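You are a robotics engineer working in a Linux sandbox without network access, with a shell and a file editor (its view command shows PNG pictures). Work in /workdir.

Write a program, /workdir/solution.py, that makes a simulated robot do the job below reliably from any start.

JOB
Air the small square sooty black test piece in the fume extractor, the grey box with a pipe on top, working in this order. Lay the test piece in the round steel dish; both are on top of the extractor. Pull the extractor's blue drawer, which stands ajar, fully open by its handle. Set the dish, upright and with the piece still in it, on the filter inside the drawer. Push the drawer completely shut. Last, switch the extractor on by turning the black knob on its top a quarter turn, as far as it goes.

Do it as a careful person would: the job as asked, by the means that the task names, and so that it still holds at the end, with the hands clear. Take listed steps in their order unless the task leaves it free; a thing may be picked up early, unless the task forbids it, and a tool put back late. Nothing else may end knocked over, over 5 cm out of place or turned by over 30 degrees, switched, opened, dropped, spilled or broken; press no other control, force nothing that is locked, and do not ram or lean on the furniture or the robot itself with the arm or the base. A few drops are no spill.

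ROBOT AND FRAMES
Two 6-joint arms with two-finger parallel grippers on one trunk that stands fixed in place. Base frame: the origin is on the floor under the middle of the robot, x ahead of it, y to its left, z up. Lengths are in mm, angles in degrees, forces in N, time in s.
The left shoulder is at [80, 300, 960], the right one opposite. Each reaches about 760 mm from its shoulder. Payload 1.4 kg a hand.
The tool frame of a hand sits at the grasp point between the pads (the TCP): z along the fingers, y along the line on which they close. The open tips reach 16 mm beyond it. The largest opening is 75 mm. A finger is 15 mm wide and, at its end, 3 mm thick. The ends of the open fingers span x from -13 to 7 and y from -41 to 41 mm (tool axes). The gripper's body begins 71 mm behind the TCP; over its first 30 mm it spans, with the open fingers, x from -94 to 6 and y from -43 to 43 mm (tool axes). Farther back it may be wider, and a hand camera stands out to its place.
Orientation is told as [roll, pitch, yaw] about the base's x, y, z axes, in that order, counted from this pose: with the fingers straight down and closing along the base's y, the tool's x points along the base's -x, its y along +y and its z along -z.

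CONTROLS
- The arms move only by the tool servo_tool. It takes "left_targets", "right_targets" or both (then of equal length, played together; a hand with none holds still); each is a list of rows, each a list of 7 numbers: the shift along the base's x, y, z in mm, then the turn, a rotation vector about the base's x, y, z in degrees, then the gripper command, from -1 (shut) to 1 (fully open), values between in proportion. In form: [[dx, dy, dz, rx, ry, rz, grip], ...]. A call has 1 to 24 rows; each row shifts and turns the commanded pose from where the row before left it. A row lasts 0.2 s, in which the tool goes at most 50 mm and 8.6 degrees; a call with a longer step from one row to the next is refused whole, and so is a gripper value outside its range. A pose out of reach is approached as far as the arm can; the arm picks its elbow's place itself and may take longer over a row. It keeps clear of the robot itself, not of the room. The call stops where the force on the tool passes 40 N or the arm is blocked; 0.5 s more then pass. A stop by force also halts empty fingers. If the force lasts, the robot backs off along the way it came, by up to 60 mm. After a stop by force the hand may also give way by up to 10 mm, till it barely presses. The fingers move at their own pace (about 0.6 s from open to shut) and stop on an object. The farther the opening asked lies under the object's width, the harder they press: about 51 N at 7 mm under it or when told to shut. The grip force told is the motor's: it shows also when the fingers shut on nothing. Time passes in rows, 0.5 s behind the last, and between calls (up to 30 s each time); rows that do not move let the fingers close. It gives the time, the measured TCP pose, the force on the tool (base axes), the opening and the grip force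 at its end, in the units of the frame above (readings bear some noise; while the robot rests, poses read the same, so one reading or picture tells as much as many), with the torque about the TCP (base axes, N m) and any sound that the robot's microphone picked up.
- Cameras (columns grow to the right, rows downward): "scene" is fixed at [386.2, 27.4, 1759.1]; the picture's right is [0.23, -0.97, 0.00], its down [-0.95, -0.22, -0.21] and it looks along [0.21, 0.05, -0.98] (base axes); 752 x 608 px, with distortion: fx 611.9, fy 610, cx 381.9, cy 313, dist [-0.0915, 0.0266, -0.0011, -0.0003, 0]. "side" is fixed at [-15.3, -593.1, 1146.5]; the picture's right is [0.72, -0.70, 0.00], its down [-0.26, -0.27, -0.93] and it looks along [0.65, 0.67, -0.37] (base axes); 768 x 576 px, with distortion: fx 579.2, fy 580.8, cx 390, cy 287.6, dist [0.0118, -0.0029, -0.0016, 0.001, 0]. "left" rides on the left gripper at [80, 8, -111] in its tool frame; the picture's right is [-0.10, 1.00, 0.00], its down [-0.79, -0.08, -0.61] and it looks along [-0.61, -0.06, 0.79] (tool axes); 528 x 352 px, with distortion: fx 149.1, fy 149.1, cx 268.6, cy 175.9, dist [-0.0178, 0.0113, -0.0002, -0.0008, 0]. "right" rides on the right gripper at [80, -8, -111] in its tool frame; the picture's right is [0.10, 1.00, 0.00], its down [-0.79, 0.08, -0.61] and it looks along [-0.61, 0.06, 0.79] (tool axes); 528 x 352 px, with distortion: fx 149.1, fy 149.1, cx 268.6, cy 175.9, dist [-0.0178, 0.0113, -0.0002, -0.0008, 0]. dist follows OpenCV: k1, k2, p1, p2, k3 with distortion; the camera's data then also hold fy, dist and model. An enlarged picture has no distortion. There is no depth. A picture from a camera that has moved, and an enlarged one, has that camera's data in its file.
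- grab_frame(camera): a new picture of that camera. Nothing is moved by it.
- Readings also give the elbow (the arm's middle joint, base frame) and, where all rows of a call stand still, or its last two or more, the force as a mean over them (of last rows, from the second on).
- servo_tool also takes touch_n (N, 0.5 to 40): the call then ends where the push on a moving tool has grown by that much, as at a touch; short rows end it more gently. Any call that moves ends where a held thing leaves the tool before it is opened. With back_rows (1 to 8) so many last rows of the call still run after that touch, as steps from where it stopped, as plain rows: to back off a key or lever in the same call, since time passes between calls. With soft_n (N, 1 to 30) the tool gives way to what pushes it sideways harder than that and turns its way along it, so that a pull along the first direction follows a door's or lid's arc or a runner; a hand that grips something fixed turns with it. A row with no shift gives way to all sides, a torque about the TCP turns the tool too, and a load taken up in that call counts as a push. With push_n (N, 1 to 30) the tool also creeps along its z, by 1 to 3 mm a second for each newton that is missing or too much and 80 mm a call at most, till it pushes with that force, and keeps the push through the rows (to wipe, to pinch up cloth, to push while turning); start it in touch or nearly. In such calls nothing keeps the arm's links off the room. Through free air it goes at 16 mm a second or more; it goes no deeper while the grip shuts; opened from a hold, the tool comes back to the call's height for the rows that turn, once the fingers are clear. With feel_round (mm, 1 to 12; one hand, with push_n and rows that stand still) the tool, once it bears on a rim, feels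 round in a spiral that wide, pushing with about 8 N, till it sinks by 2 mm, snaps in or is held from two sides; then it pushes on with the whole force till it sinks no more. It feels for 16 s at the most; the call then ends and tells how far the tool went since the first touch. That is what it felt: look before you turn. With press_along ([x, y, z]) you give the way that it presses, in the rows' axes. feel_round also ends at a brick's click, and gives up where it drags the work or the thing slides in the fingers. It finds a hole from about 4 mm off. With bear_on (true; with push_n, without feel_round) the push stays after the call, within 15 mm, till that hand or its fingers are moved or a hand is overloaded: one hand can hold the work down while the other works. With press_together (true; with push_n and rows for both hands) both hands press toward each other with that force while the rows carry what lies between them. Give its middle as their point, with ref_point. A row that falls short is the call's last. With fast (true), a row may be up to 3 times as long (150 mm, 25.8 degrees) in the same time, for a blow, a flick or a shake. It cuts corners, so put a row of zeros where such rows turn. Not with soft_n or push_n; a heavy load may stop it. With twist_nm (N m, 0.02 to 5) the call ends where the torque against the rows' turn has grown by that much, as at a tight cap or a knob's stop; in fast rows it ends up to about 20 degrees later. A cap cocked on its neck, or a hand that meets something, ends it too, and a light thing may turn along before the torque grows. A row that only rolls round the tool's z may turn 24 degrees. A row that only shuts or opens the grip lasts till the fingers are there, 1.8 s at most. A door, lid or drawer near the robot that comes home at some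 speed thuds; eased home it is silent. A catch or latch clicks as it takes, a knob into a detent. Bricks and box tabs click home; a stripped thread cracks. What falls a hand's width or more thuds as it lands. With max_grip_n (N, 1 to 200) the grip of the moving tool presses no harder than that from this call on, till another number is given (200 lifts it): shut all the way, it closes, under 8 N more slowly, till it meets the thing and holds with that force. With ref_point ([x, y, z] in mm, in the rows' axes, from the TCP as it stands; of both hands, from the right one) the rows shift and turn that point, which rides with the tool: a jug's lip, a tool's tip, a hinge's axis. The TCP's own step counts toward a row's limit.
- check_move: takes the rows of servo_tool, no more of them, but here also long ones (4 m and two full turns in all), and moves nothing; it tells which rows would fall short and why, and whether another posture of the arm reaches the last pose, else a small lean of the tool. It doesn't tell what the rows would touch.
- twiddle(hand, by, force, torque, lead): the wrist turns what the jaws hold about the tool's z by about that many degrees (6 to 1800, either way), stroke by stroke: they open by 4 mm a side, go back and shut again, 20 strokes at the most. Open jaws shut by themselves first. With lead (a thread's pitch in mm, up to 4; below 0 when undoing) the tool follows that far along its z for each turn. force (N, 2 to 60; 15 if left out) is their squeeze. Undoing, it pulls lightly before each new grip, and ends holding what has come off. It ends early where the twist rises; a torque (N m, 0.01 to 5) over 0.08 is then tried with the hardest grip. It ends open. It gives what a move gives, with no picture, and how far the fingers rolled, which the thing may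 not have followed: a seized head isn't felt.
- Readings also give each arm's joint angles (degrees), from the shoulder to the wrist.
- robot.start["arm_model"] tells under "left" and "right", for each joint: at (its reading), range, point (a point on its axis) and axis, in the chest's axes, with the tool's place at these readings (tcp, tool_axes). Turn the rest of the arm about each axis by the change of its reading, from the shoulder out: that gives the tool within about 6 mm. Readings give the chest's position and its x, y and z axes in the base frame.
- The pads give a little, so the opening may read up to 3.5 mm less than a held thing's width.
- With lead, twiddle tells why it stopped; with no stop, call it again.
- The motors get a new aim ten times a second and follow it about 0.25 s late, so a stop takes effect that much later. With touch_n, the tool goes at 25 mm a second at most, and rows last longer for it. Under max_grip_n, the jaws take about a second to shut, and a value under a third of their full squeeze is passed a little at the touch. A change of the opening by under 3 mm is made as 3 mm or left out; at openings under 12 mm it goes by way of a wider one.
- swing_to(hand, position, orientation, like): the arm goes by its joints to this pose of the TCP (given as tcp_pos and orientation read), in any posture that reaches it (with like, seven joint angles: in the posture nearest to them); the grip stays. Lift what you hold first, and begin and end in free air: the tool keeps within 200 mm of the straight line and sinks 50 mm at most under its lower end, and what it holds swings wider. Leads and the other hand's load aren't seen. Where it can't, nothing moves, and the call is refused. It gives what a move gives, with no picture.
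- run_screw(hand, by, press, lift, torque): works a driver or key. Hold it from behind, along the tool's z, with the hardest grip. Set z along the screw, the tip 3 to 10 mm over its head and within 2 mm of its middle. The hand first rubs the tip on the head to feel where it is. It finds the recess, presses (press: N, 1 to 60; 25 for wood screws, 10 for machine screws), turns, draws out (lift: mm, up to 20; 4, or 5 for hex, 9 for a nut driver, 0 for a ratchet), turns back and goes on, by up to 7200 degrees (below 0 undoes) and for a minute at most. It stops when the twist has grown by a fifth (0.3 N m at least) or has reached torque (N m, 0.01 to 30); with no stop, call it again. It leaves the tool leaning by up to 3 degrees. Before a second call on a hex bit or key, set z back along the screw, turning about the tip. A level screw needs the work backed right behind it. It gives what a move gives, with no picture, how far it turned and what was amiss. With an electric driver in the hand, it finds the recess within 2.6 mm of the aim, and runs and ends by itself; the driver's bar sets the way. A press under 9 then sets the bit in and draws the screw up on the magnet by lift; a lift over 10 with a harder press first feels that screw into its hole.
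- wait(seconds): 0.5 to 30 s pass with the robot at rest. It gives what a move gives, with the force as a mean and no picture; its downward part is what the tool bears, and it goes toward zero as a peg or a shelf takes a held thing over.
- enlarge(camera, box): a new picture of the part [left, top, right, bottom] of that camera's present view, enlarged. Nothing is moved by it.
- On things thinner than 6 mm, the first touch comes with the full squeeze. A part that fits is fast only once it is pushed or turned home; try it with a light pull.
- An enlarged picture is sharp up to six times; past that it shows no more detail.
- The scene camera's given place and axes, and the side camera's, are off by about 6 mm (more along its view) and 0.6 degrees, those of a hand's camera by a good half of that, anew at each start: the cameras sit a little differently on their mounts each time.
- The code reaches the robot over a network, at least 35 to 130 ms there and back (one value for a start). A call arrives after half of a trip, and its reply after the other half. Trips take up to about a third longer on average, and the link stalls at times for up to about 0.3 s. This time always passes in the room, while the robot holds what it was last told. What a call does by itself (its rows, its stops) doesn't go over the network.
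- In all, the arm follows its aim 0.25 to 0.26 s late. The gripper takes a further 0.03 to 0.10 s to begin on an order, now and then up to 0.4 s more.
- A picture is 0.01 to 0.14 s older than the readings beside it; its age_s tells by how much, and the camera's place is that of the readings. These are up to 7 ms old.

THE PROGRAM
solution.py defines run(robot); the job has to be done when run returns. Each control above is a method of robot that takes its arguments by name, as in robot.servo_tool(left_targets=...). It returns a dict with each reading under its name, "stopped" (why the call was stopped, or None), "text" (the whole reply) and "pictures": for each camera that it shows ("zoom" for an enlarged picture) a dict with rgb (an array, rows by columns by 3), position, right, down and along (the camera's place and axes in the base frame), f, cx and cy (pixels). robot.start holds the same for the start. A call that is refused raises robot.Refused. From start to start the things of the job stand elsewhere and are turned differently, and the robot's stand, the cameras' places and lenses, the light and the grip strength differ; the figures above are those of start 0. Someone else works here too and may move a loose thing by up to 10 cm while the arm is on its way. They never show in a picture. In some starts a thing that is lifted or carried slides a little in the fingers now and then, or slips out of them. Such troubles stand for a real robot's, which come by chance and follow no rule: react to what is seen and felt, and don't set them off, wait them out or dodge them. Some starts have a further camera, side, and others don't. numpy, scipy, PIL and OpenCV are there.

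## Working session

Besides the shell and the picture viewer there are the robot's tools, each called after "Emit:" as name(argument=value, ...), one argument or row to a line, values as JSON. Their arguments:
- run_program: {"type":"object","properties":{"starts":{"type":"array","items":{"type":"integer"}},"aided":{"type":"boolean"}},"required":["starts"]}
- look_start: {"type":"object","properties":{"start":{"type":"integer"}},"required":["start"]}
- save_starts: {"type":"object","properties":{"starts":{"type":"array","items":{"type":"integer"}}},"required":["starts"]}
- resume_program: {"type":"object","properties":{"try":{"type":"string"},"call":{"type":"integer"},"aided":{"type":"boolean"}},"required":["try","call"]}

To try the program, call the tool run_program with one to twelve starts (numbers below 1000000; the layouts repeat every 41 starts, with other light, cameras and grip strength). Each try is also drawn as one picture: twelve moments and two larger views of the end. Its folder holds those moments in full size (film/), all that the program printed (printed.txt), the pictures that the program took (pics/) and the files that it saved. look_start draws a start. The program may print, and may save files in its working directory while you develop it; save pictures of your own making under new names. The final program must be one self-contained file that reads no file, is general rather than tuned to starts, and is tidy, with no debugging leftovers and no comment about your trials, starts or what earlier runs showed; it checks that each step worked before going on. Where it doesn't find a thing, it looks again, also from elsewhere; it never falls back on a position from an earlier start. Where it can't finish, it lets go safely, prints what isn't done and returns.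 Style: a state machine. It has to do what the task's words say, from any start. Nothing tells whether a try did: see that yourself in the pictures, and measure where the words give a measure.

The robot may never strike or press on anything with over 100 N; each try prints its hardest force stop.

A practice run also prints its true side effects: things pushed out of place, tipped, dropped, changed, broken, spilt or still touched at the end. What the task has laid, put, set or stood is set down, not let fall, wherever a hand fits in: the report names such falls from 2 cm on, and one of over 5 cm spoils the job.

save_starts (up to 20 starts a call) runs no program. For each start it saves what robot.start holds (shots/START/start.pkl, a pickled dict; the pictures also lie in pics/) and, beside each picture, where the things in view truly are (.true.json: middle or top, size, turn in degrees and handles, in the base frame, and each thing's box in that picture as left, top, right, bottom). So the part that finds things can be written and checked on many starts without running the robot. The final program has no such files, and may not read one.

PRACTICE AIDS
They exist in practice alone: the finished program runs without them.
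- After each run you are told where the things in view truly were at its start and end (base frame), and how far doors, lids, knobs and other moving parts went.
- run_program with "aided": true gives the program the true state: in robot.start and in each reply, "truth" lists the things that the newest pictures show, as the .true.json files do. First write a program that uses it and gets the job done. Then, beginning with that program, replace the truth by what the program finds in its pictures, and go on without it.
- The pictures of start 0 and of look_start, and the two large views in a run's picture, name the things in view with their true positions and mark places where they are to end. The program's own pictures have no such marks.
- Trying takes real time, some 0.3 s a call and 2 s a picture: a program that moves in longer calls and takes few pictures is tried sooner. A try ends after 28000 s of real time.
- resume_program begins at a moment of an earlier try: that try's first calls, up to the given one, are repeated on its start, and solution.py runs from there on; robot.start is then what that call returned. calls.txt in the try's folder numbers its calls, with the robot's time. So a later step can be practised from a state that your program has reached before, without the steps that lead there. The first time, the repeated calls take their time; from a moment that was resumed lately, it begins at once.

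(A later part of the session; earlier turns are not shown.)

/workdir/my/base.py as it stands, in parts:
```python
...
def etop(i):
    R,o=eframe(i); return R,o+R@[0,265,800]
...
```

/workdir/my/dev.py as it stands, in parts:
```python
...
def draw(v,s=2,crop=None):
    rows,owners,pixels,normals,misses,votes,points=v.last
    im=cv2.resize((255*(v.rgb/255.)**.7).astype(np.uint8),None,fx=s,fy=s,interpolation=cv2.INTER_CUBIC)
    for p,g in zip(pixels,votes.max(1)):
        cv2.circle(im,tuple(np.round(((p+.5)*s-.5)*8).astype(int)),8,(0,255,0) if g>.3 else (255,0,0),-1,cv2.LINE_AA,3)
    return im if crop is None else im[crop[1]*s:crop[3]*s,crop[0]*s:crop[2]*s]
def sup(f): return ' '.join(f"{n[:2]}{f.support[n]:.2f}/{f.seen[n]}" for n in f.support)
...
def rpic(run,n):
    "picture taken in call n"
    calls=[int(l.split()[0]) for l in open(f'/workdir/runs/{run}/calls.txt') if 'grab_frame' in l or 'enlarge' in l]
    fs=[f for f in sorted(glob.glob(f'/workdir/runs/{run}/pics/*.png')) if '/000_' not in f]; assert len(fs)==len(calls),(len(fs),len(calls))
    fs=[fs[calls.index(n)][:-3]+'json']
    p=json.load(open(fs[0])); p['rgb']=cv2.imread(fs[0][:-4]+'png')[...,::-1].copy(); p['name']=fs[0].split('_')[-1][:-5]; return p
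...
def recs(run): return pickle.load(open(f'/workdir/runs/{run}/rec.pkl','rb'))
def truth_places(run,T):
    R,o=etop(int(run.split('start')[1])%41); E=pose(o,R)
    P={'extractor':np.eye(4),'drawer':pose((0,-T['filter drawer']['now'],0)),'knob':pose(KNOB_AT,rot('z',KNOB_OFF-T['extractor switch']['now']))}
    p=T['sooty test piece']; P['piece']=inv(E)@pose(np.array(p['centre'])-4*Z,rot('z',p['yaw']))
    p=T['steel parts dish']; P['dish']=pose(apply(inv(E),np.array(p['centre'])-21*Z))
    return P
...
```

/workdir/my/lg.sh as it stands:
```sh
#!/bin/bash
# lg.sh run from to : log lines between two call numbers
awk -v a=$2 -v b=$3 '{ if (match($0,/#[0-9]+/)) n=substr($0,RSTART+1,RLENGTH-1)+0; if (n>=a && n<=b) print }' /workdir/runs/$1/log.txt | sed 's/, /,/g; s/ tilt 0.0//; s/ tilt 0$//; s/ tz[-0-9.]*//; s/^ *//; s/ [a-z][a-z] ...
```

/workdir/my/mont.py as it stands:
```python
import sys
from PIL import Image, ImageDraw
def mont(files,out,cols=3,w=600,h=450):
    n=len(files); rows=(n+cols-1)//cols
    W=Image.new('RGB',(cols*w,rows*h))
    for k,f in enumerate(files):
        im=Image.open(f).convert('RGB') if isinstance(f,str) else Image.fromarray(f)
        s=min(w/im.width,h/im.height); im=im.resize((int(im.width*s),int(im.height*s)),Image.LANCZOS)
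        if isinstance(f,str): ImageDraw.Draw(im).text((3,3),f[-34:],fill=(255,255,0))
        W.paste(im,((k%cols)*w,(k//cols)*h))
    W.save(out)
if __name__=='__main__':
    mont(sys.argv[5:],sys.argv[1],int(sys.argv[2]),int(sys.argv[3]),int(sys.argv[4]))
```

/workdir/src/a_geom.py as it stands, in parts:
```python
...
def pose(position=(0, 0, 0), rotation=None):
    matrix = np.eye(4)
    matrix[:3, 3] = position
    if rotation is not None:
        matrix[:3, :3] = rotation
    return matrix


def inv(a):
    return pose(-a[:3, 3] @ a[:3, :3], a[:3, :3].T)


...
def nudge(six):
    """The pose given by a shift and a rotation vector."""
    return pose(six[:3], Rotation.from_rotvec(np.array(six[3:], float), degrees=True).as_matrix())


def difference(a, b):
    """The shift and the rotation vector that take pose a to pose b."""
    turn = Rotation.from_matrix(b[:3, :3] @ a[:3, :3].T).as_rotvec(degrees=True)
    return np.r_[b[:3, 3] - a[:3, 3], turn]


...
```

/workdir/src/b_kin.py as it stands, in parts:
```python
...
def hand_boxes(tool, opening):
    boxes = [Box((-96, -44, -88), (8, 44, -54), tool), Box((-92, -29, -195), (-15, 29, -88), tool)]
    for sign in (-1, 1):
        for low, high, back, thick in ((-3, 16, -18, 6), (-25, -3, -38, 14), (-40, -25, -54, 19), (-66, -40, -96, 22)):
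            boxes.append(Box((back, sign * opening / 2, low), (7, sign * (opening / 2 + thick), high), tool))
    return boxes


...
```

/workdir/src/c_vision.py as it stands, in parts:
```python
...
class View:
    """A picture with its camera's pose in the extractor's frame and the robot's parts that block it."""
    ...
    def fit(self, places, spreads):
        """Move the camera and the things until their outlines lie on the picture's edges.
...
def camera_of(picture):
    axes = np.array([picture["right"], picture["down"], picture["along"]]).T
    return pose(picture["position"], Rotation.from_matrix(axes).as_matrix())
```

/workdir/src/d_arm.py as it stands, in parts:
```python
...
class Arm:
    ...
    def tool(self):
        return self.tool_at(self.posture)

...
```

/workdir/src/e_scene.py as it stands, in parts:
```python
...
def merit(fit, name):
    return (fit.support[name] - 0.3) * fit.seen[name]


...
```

```bash
cd /workdir/my && ./lg.sh 016_start0 6 100 220; grep -B8 -A3 thud ../runs/016_start35/log.txt | cut -c1-200; ls ../runs/016_start0 ../runs/016_start0/film
```

```text
#6 r n6 d[-93,0,102] at [-29.0,-639.4,186.8] q[0,4,100,77,0,0] F[3,0,1] o75.1 
#7 spot drawer fixed True 0.70/166 0.38/164 [0.0,-58.6,0.0] yaw 0 true 60.0
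[58s] == take_piece
#8 spot dish fixed True 0.71/120 0.18/72 [-43.5,-127.7,0.0] yaw 0 true [-44.4,-129.4,0.0] yaw 5
#9 spot piece fixed True 0.94/40 0.60/26 [-107.6,84.6,0.0] yaw 39 true [-108.1,84.2,0.0] yaw 39
#10 l n17 d[452,-34,-124] at [-113.3,82.0,93.0] q[-1,70,36,17,-10,-10] F[8,0,2] o75.1 
#11 look l  jump [-8.9,-0.1,10.7,1.3,-1.6,0.4] ex0.79/90 di0.70/27 pi0.91/45
#11 spot piece hand True 0.91/45 [-108.1,83.5,0.0] yaw 39 true [-108.1,84.2,0.0] yaw 39
#12 l n3 d[6,-2,-3] at [-119.6,75.4,80.9] q[-1,66,51,1,-12,-8] F[-1,0,-2] o75.1 
#13 look l UNTRUSTED jump [0.7,-7.3,5.5,0.7,0.0,-0.4] ex0.05/89 di0.15/34 pi0.12/45
#13 spot piece hand True 0.67/45 0.49/45 [-70.0,120.8,0.0] yaw 40 true [-108.1,84.2,0.0] yaw 39
[77s] == draw_piece_nearer
[79s] == shift_dish
#14 l n6 d[0,0,0] at [-118.4,76.7,84.7] q[-1,66,51,1,-12,-8] F[-2,0,-1] o28.1 
#15 l n12 d[-162,-255,36] at [-42.2,-219.4,115.3] q[-31,58,44,40,3,-24] F[1,-1,-1] o28.1 
#16 look l  jump [-1.6,2.9,-15.0,-0.7,1.3,-0.4] ex0.58/115 dr0.53/105 di0.59/94
#16 spot dish hand True 0.65/90 [-42.5,-128.4,0.0] yaw 0 true [-44.4,-129.4,0.0] yaw 5
#17 l n3 d[8,7,-37] at [-42.2,-208.2,82.6] q[-30,57,52,31,3,-25] F[4,-2,1] o28.1 
#18 look l  jump [1.3,-2.4,-1.2,0.1,-0.1,-0.4] ex0.58/114 dr0.59/103 di0.62/95
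#18 spot dish hand True 0.62/95 [-43.8,-129.3,0.0] yaw 0 true [-44.4,-129.4,0.0] yaw 5
#19 l n4 d[-1,5,-25] at [-46.3,-207.1,53.8] q[-30,59,54,29,3,-25] F[-11,6,1] o28.1 
#20 l n3 d[3,-2,17] at [-44.9,-205.4,58.0] q[-30,59,53,30,3,-25] F[-2,2,-1] o28.1 
#21 l n8 d[1,6,-39] at [-44.2,-199.2,38.1] q[-29,60,55,26,2,-26] F[0,-1,2] o28.1 
#22 l n6 d[0,0,0] at [-42.4,-195.2,38.8] q[-29,60,55,25,3,-26] F[-1,0,2] o2.2 
#23 l n12 d[16,-3,59] at [-49.4,-196.8,46.9] q[-29,60,53,29,3,-26] F[2,-3,-5] o2.2 
#24 l n4 d[5,-6,15] at [-44.7,-198.3,56.9] q[-29,60,52,30,3,-25] F[0,0,-5] o2.2 
#25 load dish 0.43/79  0.43/79  0.44/82  [-1.6,-0.8,1.4,2.5,2.8,-0.8] [-46.4,-135.6,14.0] yaw -0 tilt 5.1 true [-43.0,-129.4,14.0] yaw 1 tilt 4
#25 look l  jump [-0.4,-0.6,-3.1,0.3,-0.0,0.3] ex0.75/39 dr0.43/102
#26 l n4 d[14,-19,15] at [-19.3,-200.2,91.1] q[-31,62,41,33,5,-25] F[6,-3,-2] o2.2 
#27 load dish 0.47/77  0.47/77  0.50/78  [-0.6,-0.3,-0.8,0.4,0.0,-0.4] [-19.0,-136.4,51.8] yaw 0 tilt 1.1 true [-17.6,-129.4,52.0] yaw 1 tilt 2
#27 look l  jump [-3.1,0.9,-1.0,0.1,0.1,0.2] ex0.82/32 dr0.50/90
#28 l n4 d[0,-2,-45] at [-17.7,-200.9,50.2] q[-31,65,44,28,6,-26] F[-1,1,0] o2.2 
#29 load dish 0.46/78  0.45/78  0.46/84  [-0.0,-0.1,-0.3,0.2,-0.3,-0.3] [-18.0,-137.1,11.5] yaw 0 tilt 1.0 true [-14.0,-131.5,13.0] yaw 1 tilt 1
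#29 look l  jump [-0.3,-0.8,-0.8,0.2,-0.2,-0.0] ex0.78/27 dr0.59/91
#30 l n2 d[4,2,-5] at [-15.7,-199.7,43.8] q[-31,66,44,26,6,-26] F[-4,2,-1] o2.2 
#31 l n3 d[1,0,-2] at [-14.4,-198.6,38.7] q[-31,66,47,23,6,-27] F[0,-1,-2] o2.2 
#32 l n6 d[0,0,-12] at [-11.9,-197.6,37.0] q[-31,66,47,22,6,-27] F[-10,5,0] o2.2 
#33 l n5 d[1,-1,-9] at [-9.8,-196.0,36.9] q[-31,66,48,20,6,-27] F[-7,4,2] o2.2 
[120s] == let_go
#34 l n6 d[-15,5,-18] at [-11.0,-196.6,35.5] q[-31,66,48,20,6,-27] F[5,-4,3] o2.2 
#35 l n6 d[0,0,0] at [-11.0,-196.9,34.8] q[-31,66,48,20,6,-27] F[0,0,2] o28.5 
#36 l n10 d[-6,-16,79] at [-9.7,-211.2,84.0] q[-32,64,41,30,7,-26] F[4,0,-1] o28.5 
#37 l n21 d[-329,315,102] at [-456.4,-220.1,191.5] q[0,3,98,79,0,0] F[4,0,2] o28.5 
[131s] == take_piece
#38 spot dish fixed True 0.70/116 [-1.4,-126.1,0.0] yaw -0 true [-2.7,-127.3,0.0] yaw 1
#39 spot piece fixed True 0.94/40 0.34/40 [-107.6,84.6,0.0] yaw 39 true [-108.1,84.2,0.0] yaw 39
#40 l n6 d[0,0,0] at [-457.7,-220.8,191.6] q[0,3,98,79,0,0] F[3,0,1] o75.1 
#41 l n18 d[463,-40,-119] at [-113.0,80.1,105.8] q[-1,68,38,13,-10,-9] F[0,0,3] o75.1 
#42 look l  jump [-1.7,1.3,6.0,0.3,-0.7,0.2] ex0.76/87 pi0.94/42 di0.62/33
#42 spot piece hand True 0.94/42 [-108.3,84.0,0.0] yaw 39 true [-108.1,84.2,0.0] yaw 39
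#43 l n4 d[-7,-1,-62] at [-116.4,78.7,47.0] q[-2,71,46,4,-10,-9] F[-4,0,2] o75.1 
#44 look l  jump [-1.1,-2.6,-4.0,-0.1,0.4,0.0] ex0.69/102 pi0.90/58 di0.21/45
#44 spot piece hand False 0.90/58 0.00/0 [-108.3,84.0,0.0] yaw 39 true [-108.1,84.2,0.0] yaw 39
#45 spot piece fixed False 0.33/40 0.33/36 [-108.3,84.0,0.0] yaw 39 true [-108.1,84.2,0.0] yaw 39
#46 spot piece fixed False 0.89/15 0.49/21 [-108.3,84.0,0.0] yaw 39 true [-108.1,84.2,0.0] yaw 39
#47 l n3 d[6,2,0] at [-114.0,80.4,43.7] q[-2,72,45,2,-10,-8] F[-2,1,2] o75.1 
#48 l n2 d[-3,2,-7] at [-116.7,80.9,35.0] q[-1,73,45,2,-10,-9] F[6,0,-1] o75.1 
#49 l n3 d[-2,-4,-15] at [-115.3,77.4,20.5] q[-2,74,45,1,-10,-9] F[-1,0,3] o75.1 
#50 l n5 d[-1,4,-13] at [-117.9,79.8,13.2] q[-1,74,47,-1,-10,-9] F[-2,0,2] o75.1 
#51 l n3 d[2,0,-1] at [-115.6,81.6,12.6] q[-1,75,46,-3,-10,-9] F[-4,1,3] o75.1 
#52 l n6 d[0,0,0] at [-114.7,81.6,12.5] q[-1,75,46,-2,-10,-8] F[-7,1,2] o49.6 
#53 l n13 d[16,1,69] at [-114.8,83.3,32.9] q[-1,74,44,1,-10,-8] F[14,0,-5] o49.6 
#54 load piece 0.60/42  0.62/42  0.63/32  [-0.0,0.0,0.0,0.0,0.0,0.0] [-109.1,86.8,20.3] yaw 32 tilt 0.2 true [-104.5,84.9,19.0] yaw 31
#54 look l  jump [1.2,-2.3,-1.4,-0.2,0.0,-0.5] ex0.73/101 di0.21/45
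[167s] == lay_piece
#55 l n19 d[-83,-223,35] at [-110.0,83.5,71.2] q[-1,70,44,2,-10,-8] F[-5,0,1] o0.0 stopped in row 4 (left hand): the held thing left the tool; the commanded pose is now the measured one
[170s] LAY_PIECE: the left arm was stopped: stopped in row 4 (left hand): the held thing left the tool; the commanded pose is now the measured one
[170s] == let_go
#56 l n3 d[-1,1,-10] at [-110.2,85.0,69.3] q[-1,71,43,3,-10,-8] F[-7,0,1] o0.0 
#57 l n6 d[0,0,0] at [-110.5,84.8,68.5] q[-1,71,43,3,-10,-8] F[-5,0,2] o75.1 
#58 l n9 d[3,3,74] at [-110.8,86.4,117.5] q[-1,70,34,14,-10,-8] F[3,0,-2] o75.1 
[175s] == take_piece
#59 spot dish fixed True 0.70/116 [-1.4,-126.1,0.0] yaw -0 true [-2.7,-127.3,0.0] yaw 1
#60 spot piece fixed False 0.92/11 0.35/36 [-103.9,87.3,0.0] yaw 32 true [-104.5,84.9,0.0] yaw 32
#61 spot piece fixed False 0.93/13 0.52/24 [-103.9,87.3,0.0] yaw 32 true [-104.5,84.9,0.0] yaw 32
#62 l n18 d[-473,32,72] at [-457.6,-225.2,187.5] q[0,2,100,78,-1,0] F[4,1,2] o75.1 
#63 spot piece fixed True 0.94/40 [-104.0,85.6,0.0] yaw 31 true [-104.5,84.9,0.0] yaw 32
#64 l n18 d[467,-40,-115] at [-108.8,82.3,100.8] q[-2,71,33,15,-10,-9] F[8,0,2] o75.1 
#65 look l UNTRUSTED jump [-2.4,1.8,0.1,0.2,0.3,0.7] ex0.07/87 di0.02/33 pi0.03/45
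#65 spot piece hand False 0.34/45 0.00/0 [-104.0,85.6,0.0] yaw 31 true [-104.5,84.9,0.0] yaw 32
#66 spot piece fixed False 0.31/36 0.00/0 [-104.0,85.6,0.0] yaw 31 true [-104.5,84.9,0.0] yaw 32
#67 spot piece fixed False 0.49/45 0.93/13 [-104.0,85.6,0.0] yaw 31 true [-104.5,84.9,0.0] yaw 32
#68 spot piece fixed False 0.30/37 0.00/0 [-104.0,85.6,0.0] yaw 31 true [-104.5,84.9,0.0] yaw 32
#69 spot piece fixed False 0.93/13 0.51/22 [-104.0,85.6,0.0] yaw 31 true [-104.5,84.9,0.0] yaw 32
#70 l n18 d[-471,40,110] at [-460.3,-225.6,182.2] q[0,3,100,78,-1,0] F[1,0,1] o75.1 
#71 spot piece fixed True 0.94/40 [-104.0,85.6,0.0] yaw 31 true [-104.5,84.9,0.0] yaw 32
#72 l n18 d[470,-40,-111] at [-111.9,82.5,95.0] q[-1,71,34,14,-10,-9] F[8,1,1] o75.1 
#73 look l UNTRUSTED jump [-2.4,1.9,1.4,-0.9,1.1,0.7] ex0.06/87 di0.05/36 pi0.02/45
#73 spot piece hand False 0.64/24 0.33/50 [-104.0,85.6,0.0] yaw 31 true [-104.5,84.9,0.0] yaw 32
#74 spot piece fixed False 0.00/0 0.00/0 [-104.0,85.6,0.0] yaw 31 true [-104.5,84.9,0.0] yaw 32
#75 spot piece fixed False 0.93/13 0.52/20 [-104.0,85.6,0.0] yaw 31 true [-104.5,84.9,0.0] yaw 32
#76 l n3 d[-2,-1,-49] at [-111.6,78.5,52.2] q[-2,72,42,6,-10,-9] F[-7,-1,2] o75.1 
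#77 look l  jump [-0.4,-0.4,1.1,0.5,-0.1,0.7] ex0.69/98 di0.47/42 pi0.88/45
#77 spot piece hand False 0.88/45 0.00/0 [-104.0,85.6,0.0] yaw 31 true [-104.5,84.9,0.0] yaw 32
#78 spot piece fixed False 0.32/37 0.30/40 [-104.0,85.6,0.0] yaw 31 true [-104.5,84.9,0.0] yaw 32
#79 spot piece fixed False 0.93/13 0.53/21 [-104.0,85.6,0.0] yaw 31 true [-104.5,84.9,0.0] yaw 32
#80 l n3 d[1,2,-15] at [-113.1,79.6,32.6] q[-1,75,41,5,-11,-9] F[-7,1,2] o75.1 
#81 l n2 d[3,-2,9] at [-109.6,80.8,37.1] q[-2,75,40,5,-10,-8] F[0,-1,0] o75.1 
#82 l n5 d[-5,4,-27] at [-114.7,80.1,21.7] q[-1,75,43,2,-10,-8] F[-1,0,2] o75.1 
#83 l n4 d[2,-6,-8] at [-110.6,78.5,12.5] q[-2,77,41,2,-10,-9] F[-10,1,3] o75.1 
#84 l n3 d[2,0,-2] at [-107.8,81.2,11.8] q[-2,78,40,1,-10,-9] F[-4,1,3] o75.1 
#85 l n6 d[0,0,0] at [-106.9,81.9,13.3] q[-2,78,39,2,-10,-9] F[-3,0,2] o49.6 
#86 l n12 d[14,2,63] at [-108.2,82.2,30.4] q[-2,76,39,5,-10,-9] F[5,1,-4] o49.6 
#87 load piece 0.61/42  0.60/42  0.45/38  [0.0,-0.0,-0.0,0.0,0.0,0.0] [-104.6,84.5,17.1] yaw 31 tilt 0.5 true [-104.5,82.0,16.0] yaw 31 tilt 1
#87 look l  jump [-1.0,-2.3,-1.4,-0.4,0.1,-0.0] ex0.75/98 di0.20/45
[248s] == lay_piece
#88 l n19 d[-85,-220,37] at [-8.5,-130.3,70.2] q[-23,68,40,20,1,-3] F[1,0,-4] o49.2 
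#89 load piece 0.76/48  0.76/47  0.77/53  [3.1,-0.5,3.6,-0.2,-1.8,1.3] [-5.0,-129.0,51.9] yaw 23 tilt 7.8 true [-7.0,-127.3,52.0] yaw 23 tilt 7
#89 look l  jump [-0.2,0.9,0.0,0.3,0.2,0.4] ex0.75/47 dr0.67/21 di0.51/81
#89 spot dish hand True 0.51/81 [-0.9,-127.2,0.0] yaw -0 true [-2.7,-127.3,0.0] yaw 1
#90 l n8 d[-1,-5,-52] at [-7.8,-132.5,37.0] q[-23,69,44,14,1,-3] F[-2,1,0] o49.2 
#91 l n3 d[8,4,4] at [-3.8,-129.3,34.7] q[-23,71,42,14,1,-3] F[-4,1,0] o49.2 
#92 l n3 d[0,1,12] at [-4.2,-127.6,36.7] q[-23,70,43,13,1,-3] F[11,-4,-4] o49.2 
#93 l n7 d[-3,-2,-21] at [-3.9,-128.1,32.2] q[-23,70,45,11,1,-3] F[-4,2,1] o49.2 
#94 l n4 d[0,0,-6] at [-2.6,-126.6,32.3] q[-23,70,45,10,1,-3] F[-8,2,1] o49.2 
[262s] == let_go
#95 l n4 d[-6,5,-12] at [-2.2,-126.7,31.0] q[-23,70,46,9,2,-3] F[-3,2,1] o49.2 
#96 l n6 d[0,0,0] at [-2.5,-127.4,30.4] q[-23,70,46,9,1,-3] F[-4,1,2] o62.2 
#97 l n9 d[5,2,76] at [-4.5,-126.1,77.8] q[-23,67,41,18,2,-3] F[1,-1,-2] o62.2 
#98 l n21 d[-396,257,108] at [-456.1,-221.6,191.0] q[0,4,97,79,-1,0] F[2,0,0] o62.2 
#99 spot dish fixed True 0.80/116 [-1.4,-126.4,0.0] yaw -0 true [-2.7,-127.3,0.0] yaw 1
#100 spot piece fixed True 0.80/40 [4.5,-126.9,13.5] yaw 22 true [3.6,-126.6,14.0] yaw 23
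[272s] == open_drawer
   #113 r n2 d[1, 1, 6] at [17.1, -565.3, -174.3] q[-12, 59, 145, -45, 16, -38] F[-1, 0, -6] tz-0.08 o35.6 
   #114 r n6 d[0, 0, 0] at [16.3, -565.2, -174.0] q[-12, 59, 146, -46, 16, -38] F[0, 0, 0] tz0.04 o11.5 
   #115 r n22 d[200, 205, -9] at [17.5, -282.5, -175.2] q[20, 70, 86, 0, 1, -67] F[-6, -4, 7] tz0.13 o11.2 
   #116 r n11 d[0, 2, -2] at [17.1, -281.9, -175.6] q[20, 71, 84, 1, 1, -67] F[-7, -5, 6] tz0.2 o11.2 
   #117 r n10 d[2, 2, -1] at [17.3, -278.4, -175.1] q[21, 71, 83, 3, 1, -67] F[-5, -5, 6] tz0.19 o11.2 
   #118 r n10 d[2, 2, -1] at [18.0, -275.3, -175.7] q[21, 72, 81, 4, 0, -68] F[-8, -4, 7] tz0.1 o11.2 
   #119 r n10 d[1, 2, -1] at [17.2, -269.5, -175.7] q[21, 73, 79, 6, 0, -68] F[-6, -4, 6] tz0.25 o11.2 
   #120 r n12 d[4, 4, 1] at [17.5, -266.3, -175.5] q[22, 73, 77, 8, 0, -68] F[-6, -6, 6] tz0.29 o11.2 
   #121 r n10 d[2, 2, -1] at [17.7, -262.8, -175.9] q[22, 74, 75, 9, 0, -68] F[-6, -4, 6] tz0.29 o11.2  heard: thud
   #122 r n9 d[3, 3, 0] at [17.8, -262.3, -175.9] q[22, 75, 73, 12, -1, -68] F[-3, -6, 6] tz0.22 o11.2 
[293s] == let_go
   #123 r n3 d[-4, -7, 3] at [17.5, -263.1, -176.1] q[22, 75, 73, 12, -1, -68] F[-4, -3, 4] tz0.11 o11.2 
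../runs/016_start0:
calls.txt
film
film.png
log.txt
pics
printed.txt
rec.pkl
solution.py

../runs/016_start0/film:
00_0s.png
01_28s.png
02_48s.png
03_71s.png
04_92s.png
05_117s.png
06_140s.png
07_178s.png
08_212s.png
09_264s.png
10_313s.png
11_376s.png
```

```bash
cd /workdir/runs/016_start0 && ls pics | head -60 | tr '\n' ' '; python3 -c "
from PIL import Image
import glob
fs=[glob.glob('pics/%03d_left.png'%n)[0] for n in (11,13,65,73)]
ims=[Image.open(f) for f in fs]
W,H=ims[0].size
o=Image.new('RGB',(2*W,2*H))
for i,m in enumerate(ims): o.paste(m,((i%2)*W,(i//2)*H))
o.save('/tmp/a.png')
"; cat pics/013_left.json; sed -n 8,16p calls.txt | cut -c1-200
```

```text
000_left.json 000_left.png 000_right.json 000_right.png 000_scene.json 000_scene.png 000_side.json 000_side.png 001_scene.json 001_scene.png 002_side.json 002_side.png 003_left.json 003_left.png 006_right.json 006_right.png 008_zoom.json 008_zoom.png 009_zoom.json 009_zoom.png 011_zoom.json 011_zoom.png 014_left.json 014_left.png 016_left.json 016_left.png 020_left.json 020_left.png 022_left.json 022_left.png 032_left.json 032_left.png 034_left.json 034_left.png 037_left.json 037_left.png 049_zoom.json 049_zoom.png 050_zoom.json 050_zoom.png 054_left.json 054_left.png 056_left.json 056_left.png 057_zoom.json 057_zoom.png 058_zoom.json 058_zoom.png 069_left.json 069_left.png 075_zoom.json 075_zoom.png 076_zoom.json 076_zoom.png 077_zoom.json 077_zoom.png 080_zoom.json 080_zoom.png 082_left.json 082_left.png 8 21.4 s enlarge
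9 21.9 s enlarge
10 28.1 s servo_tool
11 28.2 s grab_frame
12 30.8 s servo_tool
13 30.9 s grab_frame
14 37.6 s servo_tool
15 40.7 s servo_tool
16 40.8 s grab_frameTraceback (most recent call last):
  File "<string>", line 4, in <module>
    fs=[glob.glob('pics/%03d_left.png'%n)[0] for n in (11,13,65,73)]
        ~~~~~~~~~~~~~~~~~~~~~~~~~~~~~~~~~^^^
IndexError: list index out of range
cat: pics/013_left.json: No such file or directory
```

View /tmp/a.png

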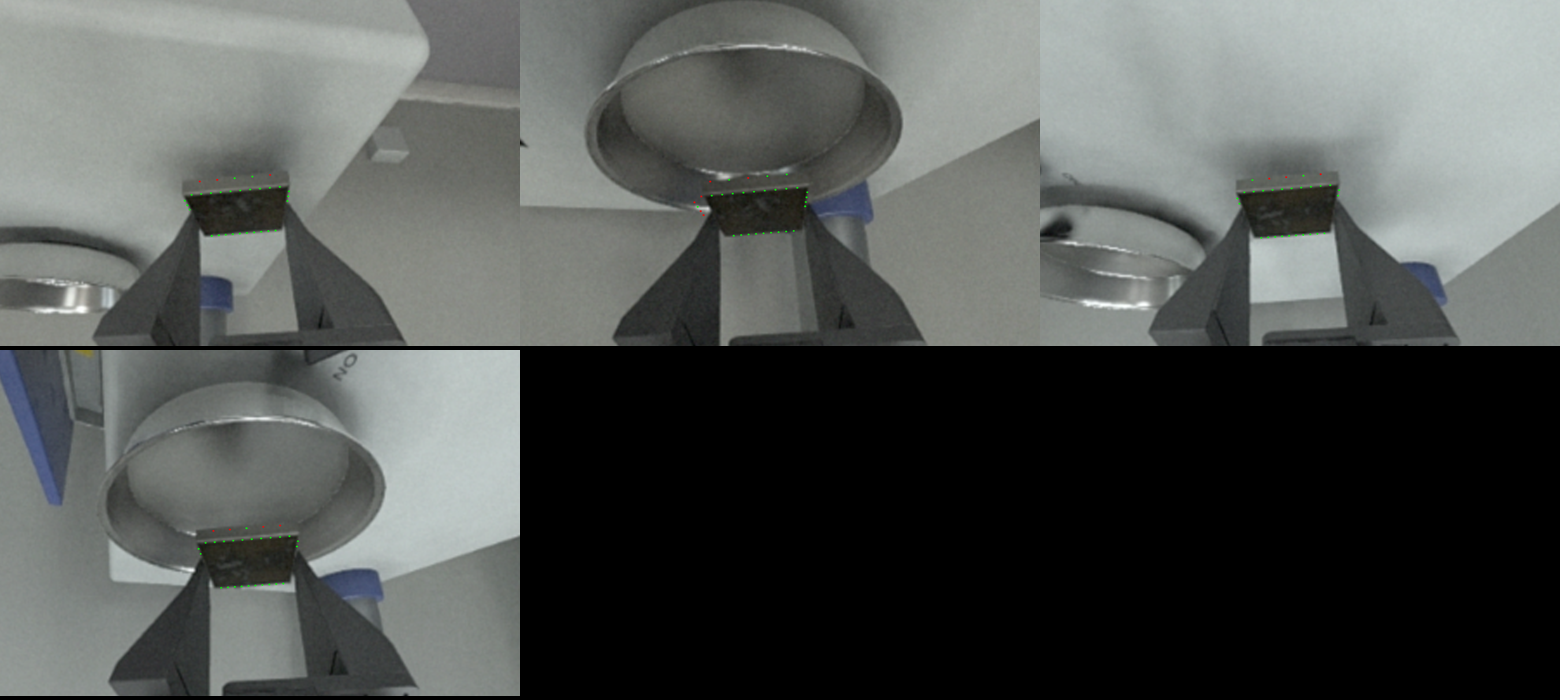

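```bash
cd /workdir/my && cat dev.py v1.py && OMP_NUM_THREADS=1 python3 v1.py 016_start0:11 016_start0:13 016_start0:65 016_start0:73
```

```text
import sys,glob,pickle,time
sys.path.insert(0,'/workdir/my')
from base import load,etop,truth
from mont import mont
for f in sorted(glob.glob('/workdir/src/[a-y]_*.py')): exec(compile(open(f).read(),f,'exec'))
np.set_printoptions(precision=1,suppress=True,linewidth=220)
def true_places(i,T=None):
    R,o=etop(i); E=pose(o,R); T=T or truth(i%41); P={'extractor':np.eye(4),'drawer':pose((0,-T['filter drawer']['now'],0)),'knob':pose(KNOB_AT,rot('z',KNOB_OFF))}
    p=T['sooty test piece']; P['piece']=inv(E)@pose(np.array(p['centre'])-4*Z,rot('z',p['yaw']))
    p=T['steel parts dish']; P['dish']=pose(apply(inv(E),np.array(p['centre'])-21*Z))
    return E,P
def draw(v,s=2,crop=None):
    rows,owners,pixels,normals,misses,votes,points=v.last
    im=cv2.resize((255*(v.rgb/255.)**.7).astype(np.uint8),None,fx=s,fy=s,interpolation=cv2.INTER_CUBIC)
    for p,g in zip(pixels,votes.max(1)):
        cv2.circle(im,tuple(np.round(((p+.5)*s-.5)*8).astype(int)),8,(0,255,0) if g>.3 else (255,0,0),-1,cv2.LINE_AA,3)
    return im if crop is None else im[crop[1]*s:crop[3]*s,crop[0]*s:crop[2]*s]
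def sup(f): return ' '.join(f"{n[:2]}{f.support[n]:.2f}/{f.seen[n]}" for n in f.support)
class Fake:
    def __init__(s,i): s.start=load(i)
def fake_scene(i):
    E,P=true_places(i); r=Fake(i); sc=Scene(r); sc.places=P; sc.arms={s:Arm(r,s,inv(E)) for s in ARM_BASE}; return sc
def best(c): return max(c,key=lambda p:p[0],default=(0,None))
def tl(t): return round(180-tilt_of(t))
import json,os
_lens={}
def rpic(run,n):
    "picture taken in call n"
    calls=[int(l.split()[0]) for l in open(f'/workdir/runs/{run}/calls.txt') if 'grab_frame' in l or 'enlarge' in l]
    fs=[f for f in sorted(glob.glob(f'/workdir/runs/{run}/pics/*.png')) if '/000_' not in f]; assert len(fs)==len(calls),(len(fs),len(calls))
    fs=[fs[calls.index(n)][:-3]+'json']
    p=json.load(open(fs[0])); p['rgb']=cv2.imread(fs[0][:-4]+'png')[...,::-1].copy(); p['name']=fs[0].split('_')[-1][:-5]; return p
def body(t):
    b=globals()[t[0]].__new__(globals()[t[0]]); vars(b).update(t[1]); return b
def recs(run): return pickle.load(open(f'/workdir/runs/{run}/rec.pkl','rb'))
def truth_places(run,T):
    R,o=etop(int(run.split('start')[1])%41); E=pose(o,R)
    P={'extractor':np.eye(4),'drawer':pose((0,-T['filter drawer']['now'],0)),'knob':pose(KNOB_AT,rot('z',KNOB_OFF-T['extractor switch']['now']))}
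    p=T['sooty test piece']; P['piece']=inv(E)@pose(np.array(p['centre'])-4*Z,rot('z',p['yaw']))
    p=T['steel parts dish']; P['dish']=pose(apply(inv(E),np.array(p['centre'])-21*Z))
    return P
def spot_view(run,n,name=None):
    r=[r for r in recs(run) if r[0]=='spot' and r[1]==n and name in(None,r[2])][0]
    return View(rpic(run,n),r[3],[body(b) for b in r[4]]),r
# v1.py run:n[:name] ... : draw the fit from the true place
from dev import *
ims=[]
for a in sys.argv[1:]:
    run,n,*nm=a.split(':'); v,r=spot_view(run,int(n),*nm); name=r[2]; P=truth_places(run,r[-1])
    f=v.fit({**r[5],name:P[name]},{name:3*np.array(FREEDOM[name])}); print(a,sup(f),difference(P[name],f.places[name]))
    ims.append(draw(v,2))
mont(ims,'/tmp/a.png',2 if len(ims)<5 else 3,*((760,600) if len(ims)<5 else (560,440)))
016_start0:11 pi0.91/45 [ 0.  -0.8  0.   0.   0.  -0.4]
016_start0:13 pi0.06/45 [-4.4  3.7  0.   0.   0.   3.4]
016_start0:65 pi0.02/45 [0.4 0.2 0.  0.  0.  3.7]
016_start0:73 pi0.03/45 [0.7 0.4 0.  0.  0.  0.6]
```

View /tmp/a.png

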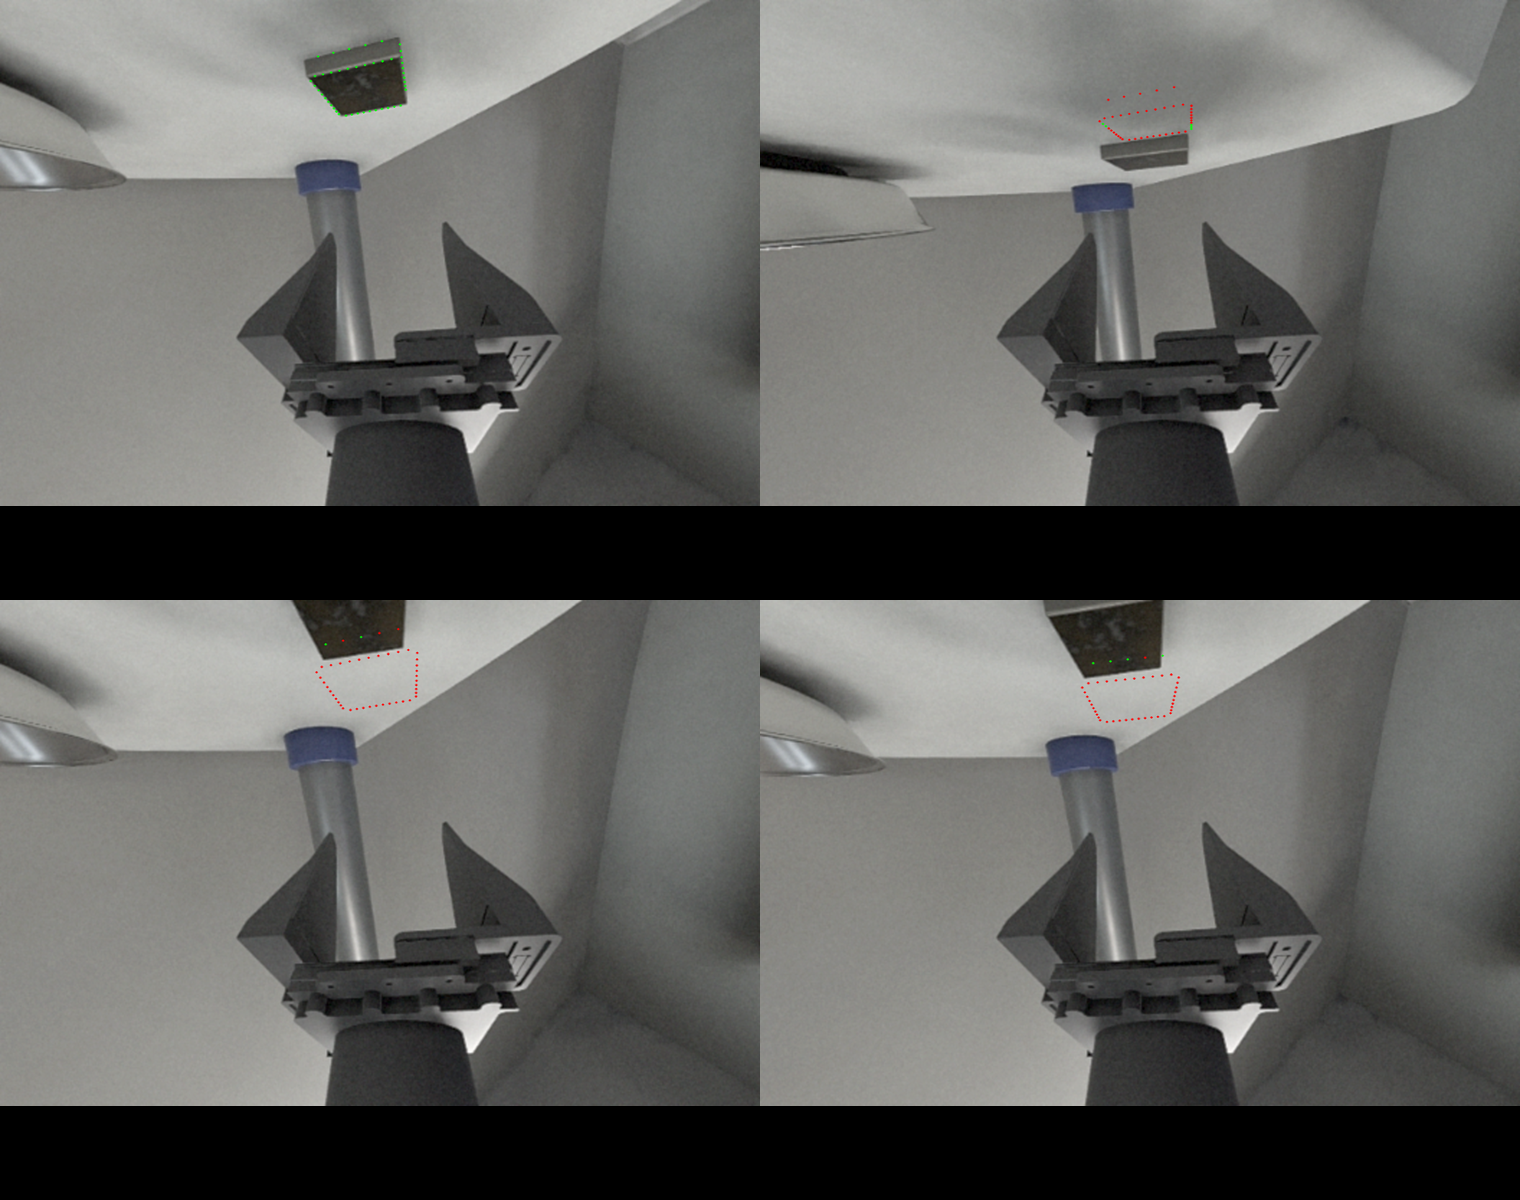

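```bash
cd /workdir/my && cat > t12.py <<'E'
from dev import *
for run in sys.argv[1:]:
    m={}
    for r in recs(run):
        if r[0]!='hand': continue
        p=rpic(run,r[1]); 
        E=None
        R,o=etop(int(run.split('start')[1])%41); E=pose(o,R)
        d=difference(r[3],inv(E)@camera_of(p))
        print(run,r[1],r[2],'age',p.get('age_s'),'told-vs-model',d,'fit-vs-model',difference(r[3],r[4]))
E
OMP_NUM_THREADS=1 python3 t12.py 016_start0; cat ../runs/016_start0/pics/016_left.json; cut -c1-400 ../runs/016_start0/printed.txt | head
```

```text
016_start0 3 left age 0.038 told-vs-model [-8.3 -0.4  3.1  0.2 -0.5  0.4] fit-vs-model [ -3.7 -11.2  -2.9   2.9  -4.    3.9]
016_start0 5 right age 0.029 told-vs-model [-5.   1.6  3.1  0.3 -0.8  0.2] fit-vs-model [-5.2  1.8  4.3 -1.3 -1.3  1.5]
016_start0 11 left age 0.047 told-vs-model [-4.   4.6 -6.5  0.5  3.5 -1.2] fit-vs-model [-7.9 -0.6  5.8  1.3 -1.6  0.4]
016_start0 13 left age 0.05 told-vs-model [  0.7   5.5 -18.4  -1.2   5.4  -1.8] fit-vs-model [0. 0. 0. 0. 0. 0.]
016_start0 16 left age 0.035 told-vs-model [ 2.4 13.9 -6.8  0.8  5.5 -2.8] fit-vs-model [ -0.9   4.2 -11.9  -0.7   1.3  -0.4]
016_start0 18 left age 0.029 told-vs-model [ 3.8  9.8  2.7  1.6  4.2 -2.3] fit-vs-model [ 1.2 -1.7 -1.5  0.1 -0.1 -0.4]
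016_start0 25 left age 0.042 told-vs-model [ 2.5 10.6  3.7  1.5  4.3 -2. ] fit-vs-model [-0.4 -1.4 -3.2  0.3 -0.   0.3]
016_start0 27 left age 0.05 told-vs-model [ 2.8 11.2  3.7  1.6  4.2 -1.9] fit-vs-model [-3.1  0.5 -0.8  0.1  0.1  0.2]
016_start0 29 left age 0.049 told-vs-model [ 3.8  9.   4.1  1.6  4.1 -2.2] fit-vs-model [-0.4 -0.8 -1.3  0.2 -0.2 -0. ]
016_start0 42 left age 0.025 told-vs-model [ 5.4  8.3 -2.5  0.5  3.7 -1.1] fit-vs-model [-1.2  1.   4.3  0.3 -0.7  0.2]
016_start0 44 left age 0.036 told-vs-model [ 4.1  4.5 -8.1 -0.1  4.6 -1.3] fit-vs-model [-1.3 -2.7 -3.  -0.1  0.4  0. ]
016_start0 54 left age 0.023 told-vs-model [ 5.8  5.8 -5.4  0.2  4.2 -1.2] fit-vs-model [ 0.6 -1.3 -1.2 -0.2  0.  -0.5]
016_start0 65 left age 0.026 told-vs-model [ 4.7  7.8 -3.8  0.4  4.1 -0.8] fit-vs-model [0. 0. 0. 0. 0. 0.]
016_start0 73 left age 0.031 told-vs-model [ 5.1  8.7 -3.3  0.5  3.9 -0.9] fit-vs-model [0. 0. 0. 0. 0. 0.]
016_start0 77 left age 0.019 told-vs-model [ 5.3  7.2 -4.2  0.4  4.2 -0.9] fit-vs-model [ 0.5 -1.7  0.3  0.5 -0.1  0.7]
016_start0 87 left age 0.049 told-vs-model [ 5.   6.  -4.9 -0.   4.2 -1.1] fit-vs-model [-1.1 -2.4 -0.7 -0.4  0.1 -0. ]
016_start0 89 left age 0.034 told-vs-model [ 2.1  9.4 -0.2  1.5  4.1 -1.5] fit-vs-model [0.1 0.2 0.2 0.3 0.2 0.4]
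016_start0 104 right age 0.017 told-vs-model [ 2.6 -0.   5.7  1.5  1.2 -0.6] fit-vs-model [ 2.5  0.9 -1.2 -0.1 -0.1  0. ]
016_start0 106 right age 0.041 told-vs-model [ 0.6 -1.   6.9  1.5  1.4 -0.6] fit-vs-model [-0.1  0.1  0.2 -0.2 -0.1  0.1]
016_start0 125 left age 0.02 told-vs-model [ 5.3 11.   3.6  1.8  3.6 -2.1] fit-vs-model [-1.4  0.5  1.6 -0.  -0.5 -0.2]
016_start0 127 left age 0.047 told-vs-model [ 5.3 10.4  1.5  1.7  3.9 -1.9] fit-vs-model [ 0.6 -2.1 -0.7  0.1 -0.2 -0.2]
016_start0 136 left age 0.022 told-vs-model [ 4.8 11.2  1.6  1.5  4.  -1.8] fit-vs-model [-1.  -0.4 -1.  -0.1  0.4 -0.3]
016_start0 139 left age 0.034 told-vs-model [ 3.4 12.4  5.5  3.1  3.4 -1.1] fit-vs-model [1.9 3.9 0.4 0.2 0.1 0. ]
016_start0 141 left age 0.021 told-vs-model [ 3.2 10.2  5.1  3.   3.3 -1.2] fit-vs-model [ 1.9  2.   0.3  0.2  0.1 -0.2]
016_start0 154 right age 0.036 told-vs-model [ 1.2 -1.3  4.3  1.8  0.8 -0.6] fit-vs-model [ 3.2 -0.3 -0.8  0.5  0.6  0.2]
016_start0 156 right age 0.036 told-vs-model [-0.5 -1.6  4.6  1.4  0.6 -0.8] fit-vs-model [ 2.8 -0.4  0.1 -0.   0.2  0.2]
016_start0 178 left age 0.038 told-vs-model [ 2.3 -0.5 -8.5 -1.1  4.3 -3.5] fit-vs-model [0. 0. 0. 0. 0. 0.]
016_start0 180 left age 0.019 told-vs-model [ 3.3 -1.4 -5.6 -0.6  3.8 -3.5] fit-vs-model [-3.3 -0.1 -0.4  0.1 -0.2  0.1]
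{"position": [624.2, 306.1, 831.9], "right": [0.3086, 0.9448, 0.1104], "down": [-0.1887, -0.0529, 0.9806], "along": [0.9323, -0.3234, 0.1619], "f": 149.1, "cx": 268.6, "cy": 175.9, "fy": 149.1, "dist": [-0.0178, 0.0113, -0.0002, -0.0008, 0], "model": "radial", "age_s": 0.05}
```

```bash
cd /workdir/my && cat > t13.py <<'E'
from dev import *
ims=[]
for a in sys.argv[1:]:
    run,n=a.split(':'); n=int(n)
    r=[r for r in recs(run) if r[0]=='hand' and r[1]==n][0]
    p=rpic(run,n); P=truth_places(run,r[-1]); tool=r[5]
    P={k:P[k] for k in r[7]}
    bestf=None
    for k in range(30):
        d=np.random.default_rng(k).standard_normal(6)*[15,5,15,1,4,1]*(k>0)
        cam=tool@nudge(d)@inv(tool)@r[3]
        v=View(p,cam,hand_boxes(tool@nudge(d),r[6]),tool@nudge(d))
        f=v.fit(P,{'camera':(8,8,8,2,2,2)})
        m=sum(merit(f,n) for n in f.support)
        if bestf is None or m>bestf[0]: bestf=(m,f,draw(v,2))
    f=bestf[1]; print(a,sup(f),difference(r[3],f.camera),r[3][:3,3],f.camera[:3,3]); ims.append(bestf[2])
mont(ims,'/tmp/a.png',2,760,510)
E
OMP_NUM_THREADS=1 python3 t13.py 016_start0:11 016_start0:13 016_start0:65 016_start0:73 016_start0:42 016_start0:178
```

```text
016_start0:11 ex0.78/94 dr0.00/0 di0.69/26 pi0.88/45 [-8.5  0.4  5.8  1.3 -1.7  0.2] [-231.7   17.2   77.5] [-240.3   17.6   83.3]
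016_start0:13 ex0.72/101 dr0.00/0 di0.56/37 pi0.90/45 [ -4.6  -3.9 -14.6  -1.6   1.3  -1. ] [-236.1   12.5   50.3] [-240.7    8.6   35.7]
016_start0:65 ex0.77/86 dr0.00/0 di0.64/26 pi0.93/24 [ 3.4  5.7 16.6  2.  -2.   0.4] [-226.3   18.8   75.4] [-222.9   24.5   92. ]
016_start0:73 ex0.74/88 dr0.00/0 di0.63/27 pi0.95/36 [ 3.4  6.4 14.9  2.  -2.   0.5] [-229.7   19.1   71.1] [-226.3   25.6   85.9]
016_start0:42 ex0.76/89 dr0.00/0 pi0.93/42 di0.60/33 [-1.2  1.4  4.2  0.3 -0.7  0.1] [-230.5   16.9   80.3] [-231.7   18.4   84.5]
016_start0:178 ex0.74/138 dr0.69/54 di0.00/0 pi0.00/0 kn0.72/58 [ 1.9  3.9 17.9  1.7 -3.   0.1] [-113.5 -219.   209. ] [-111.6 -215.1  226.9]
```

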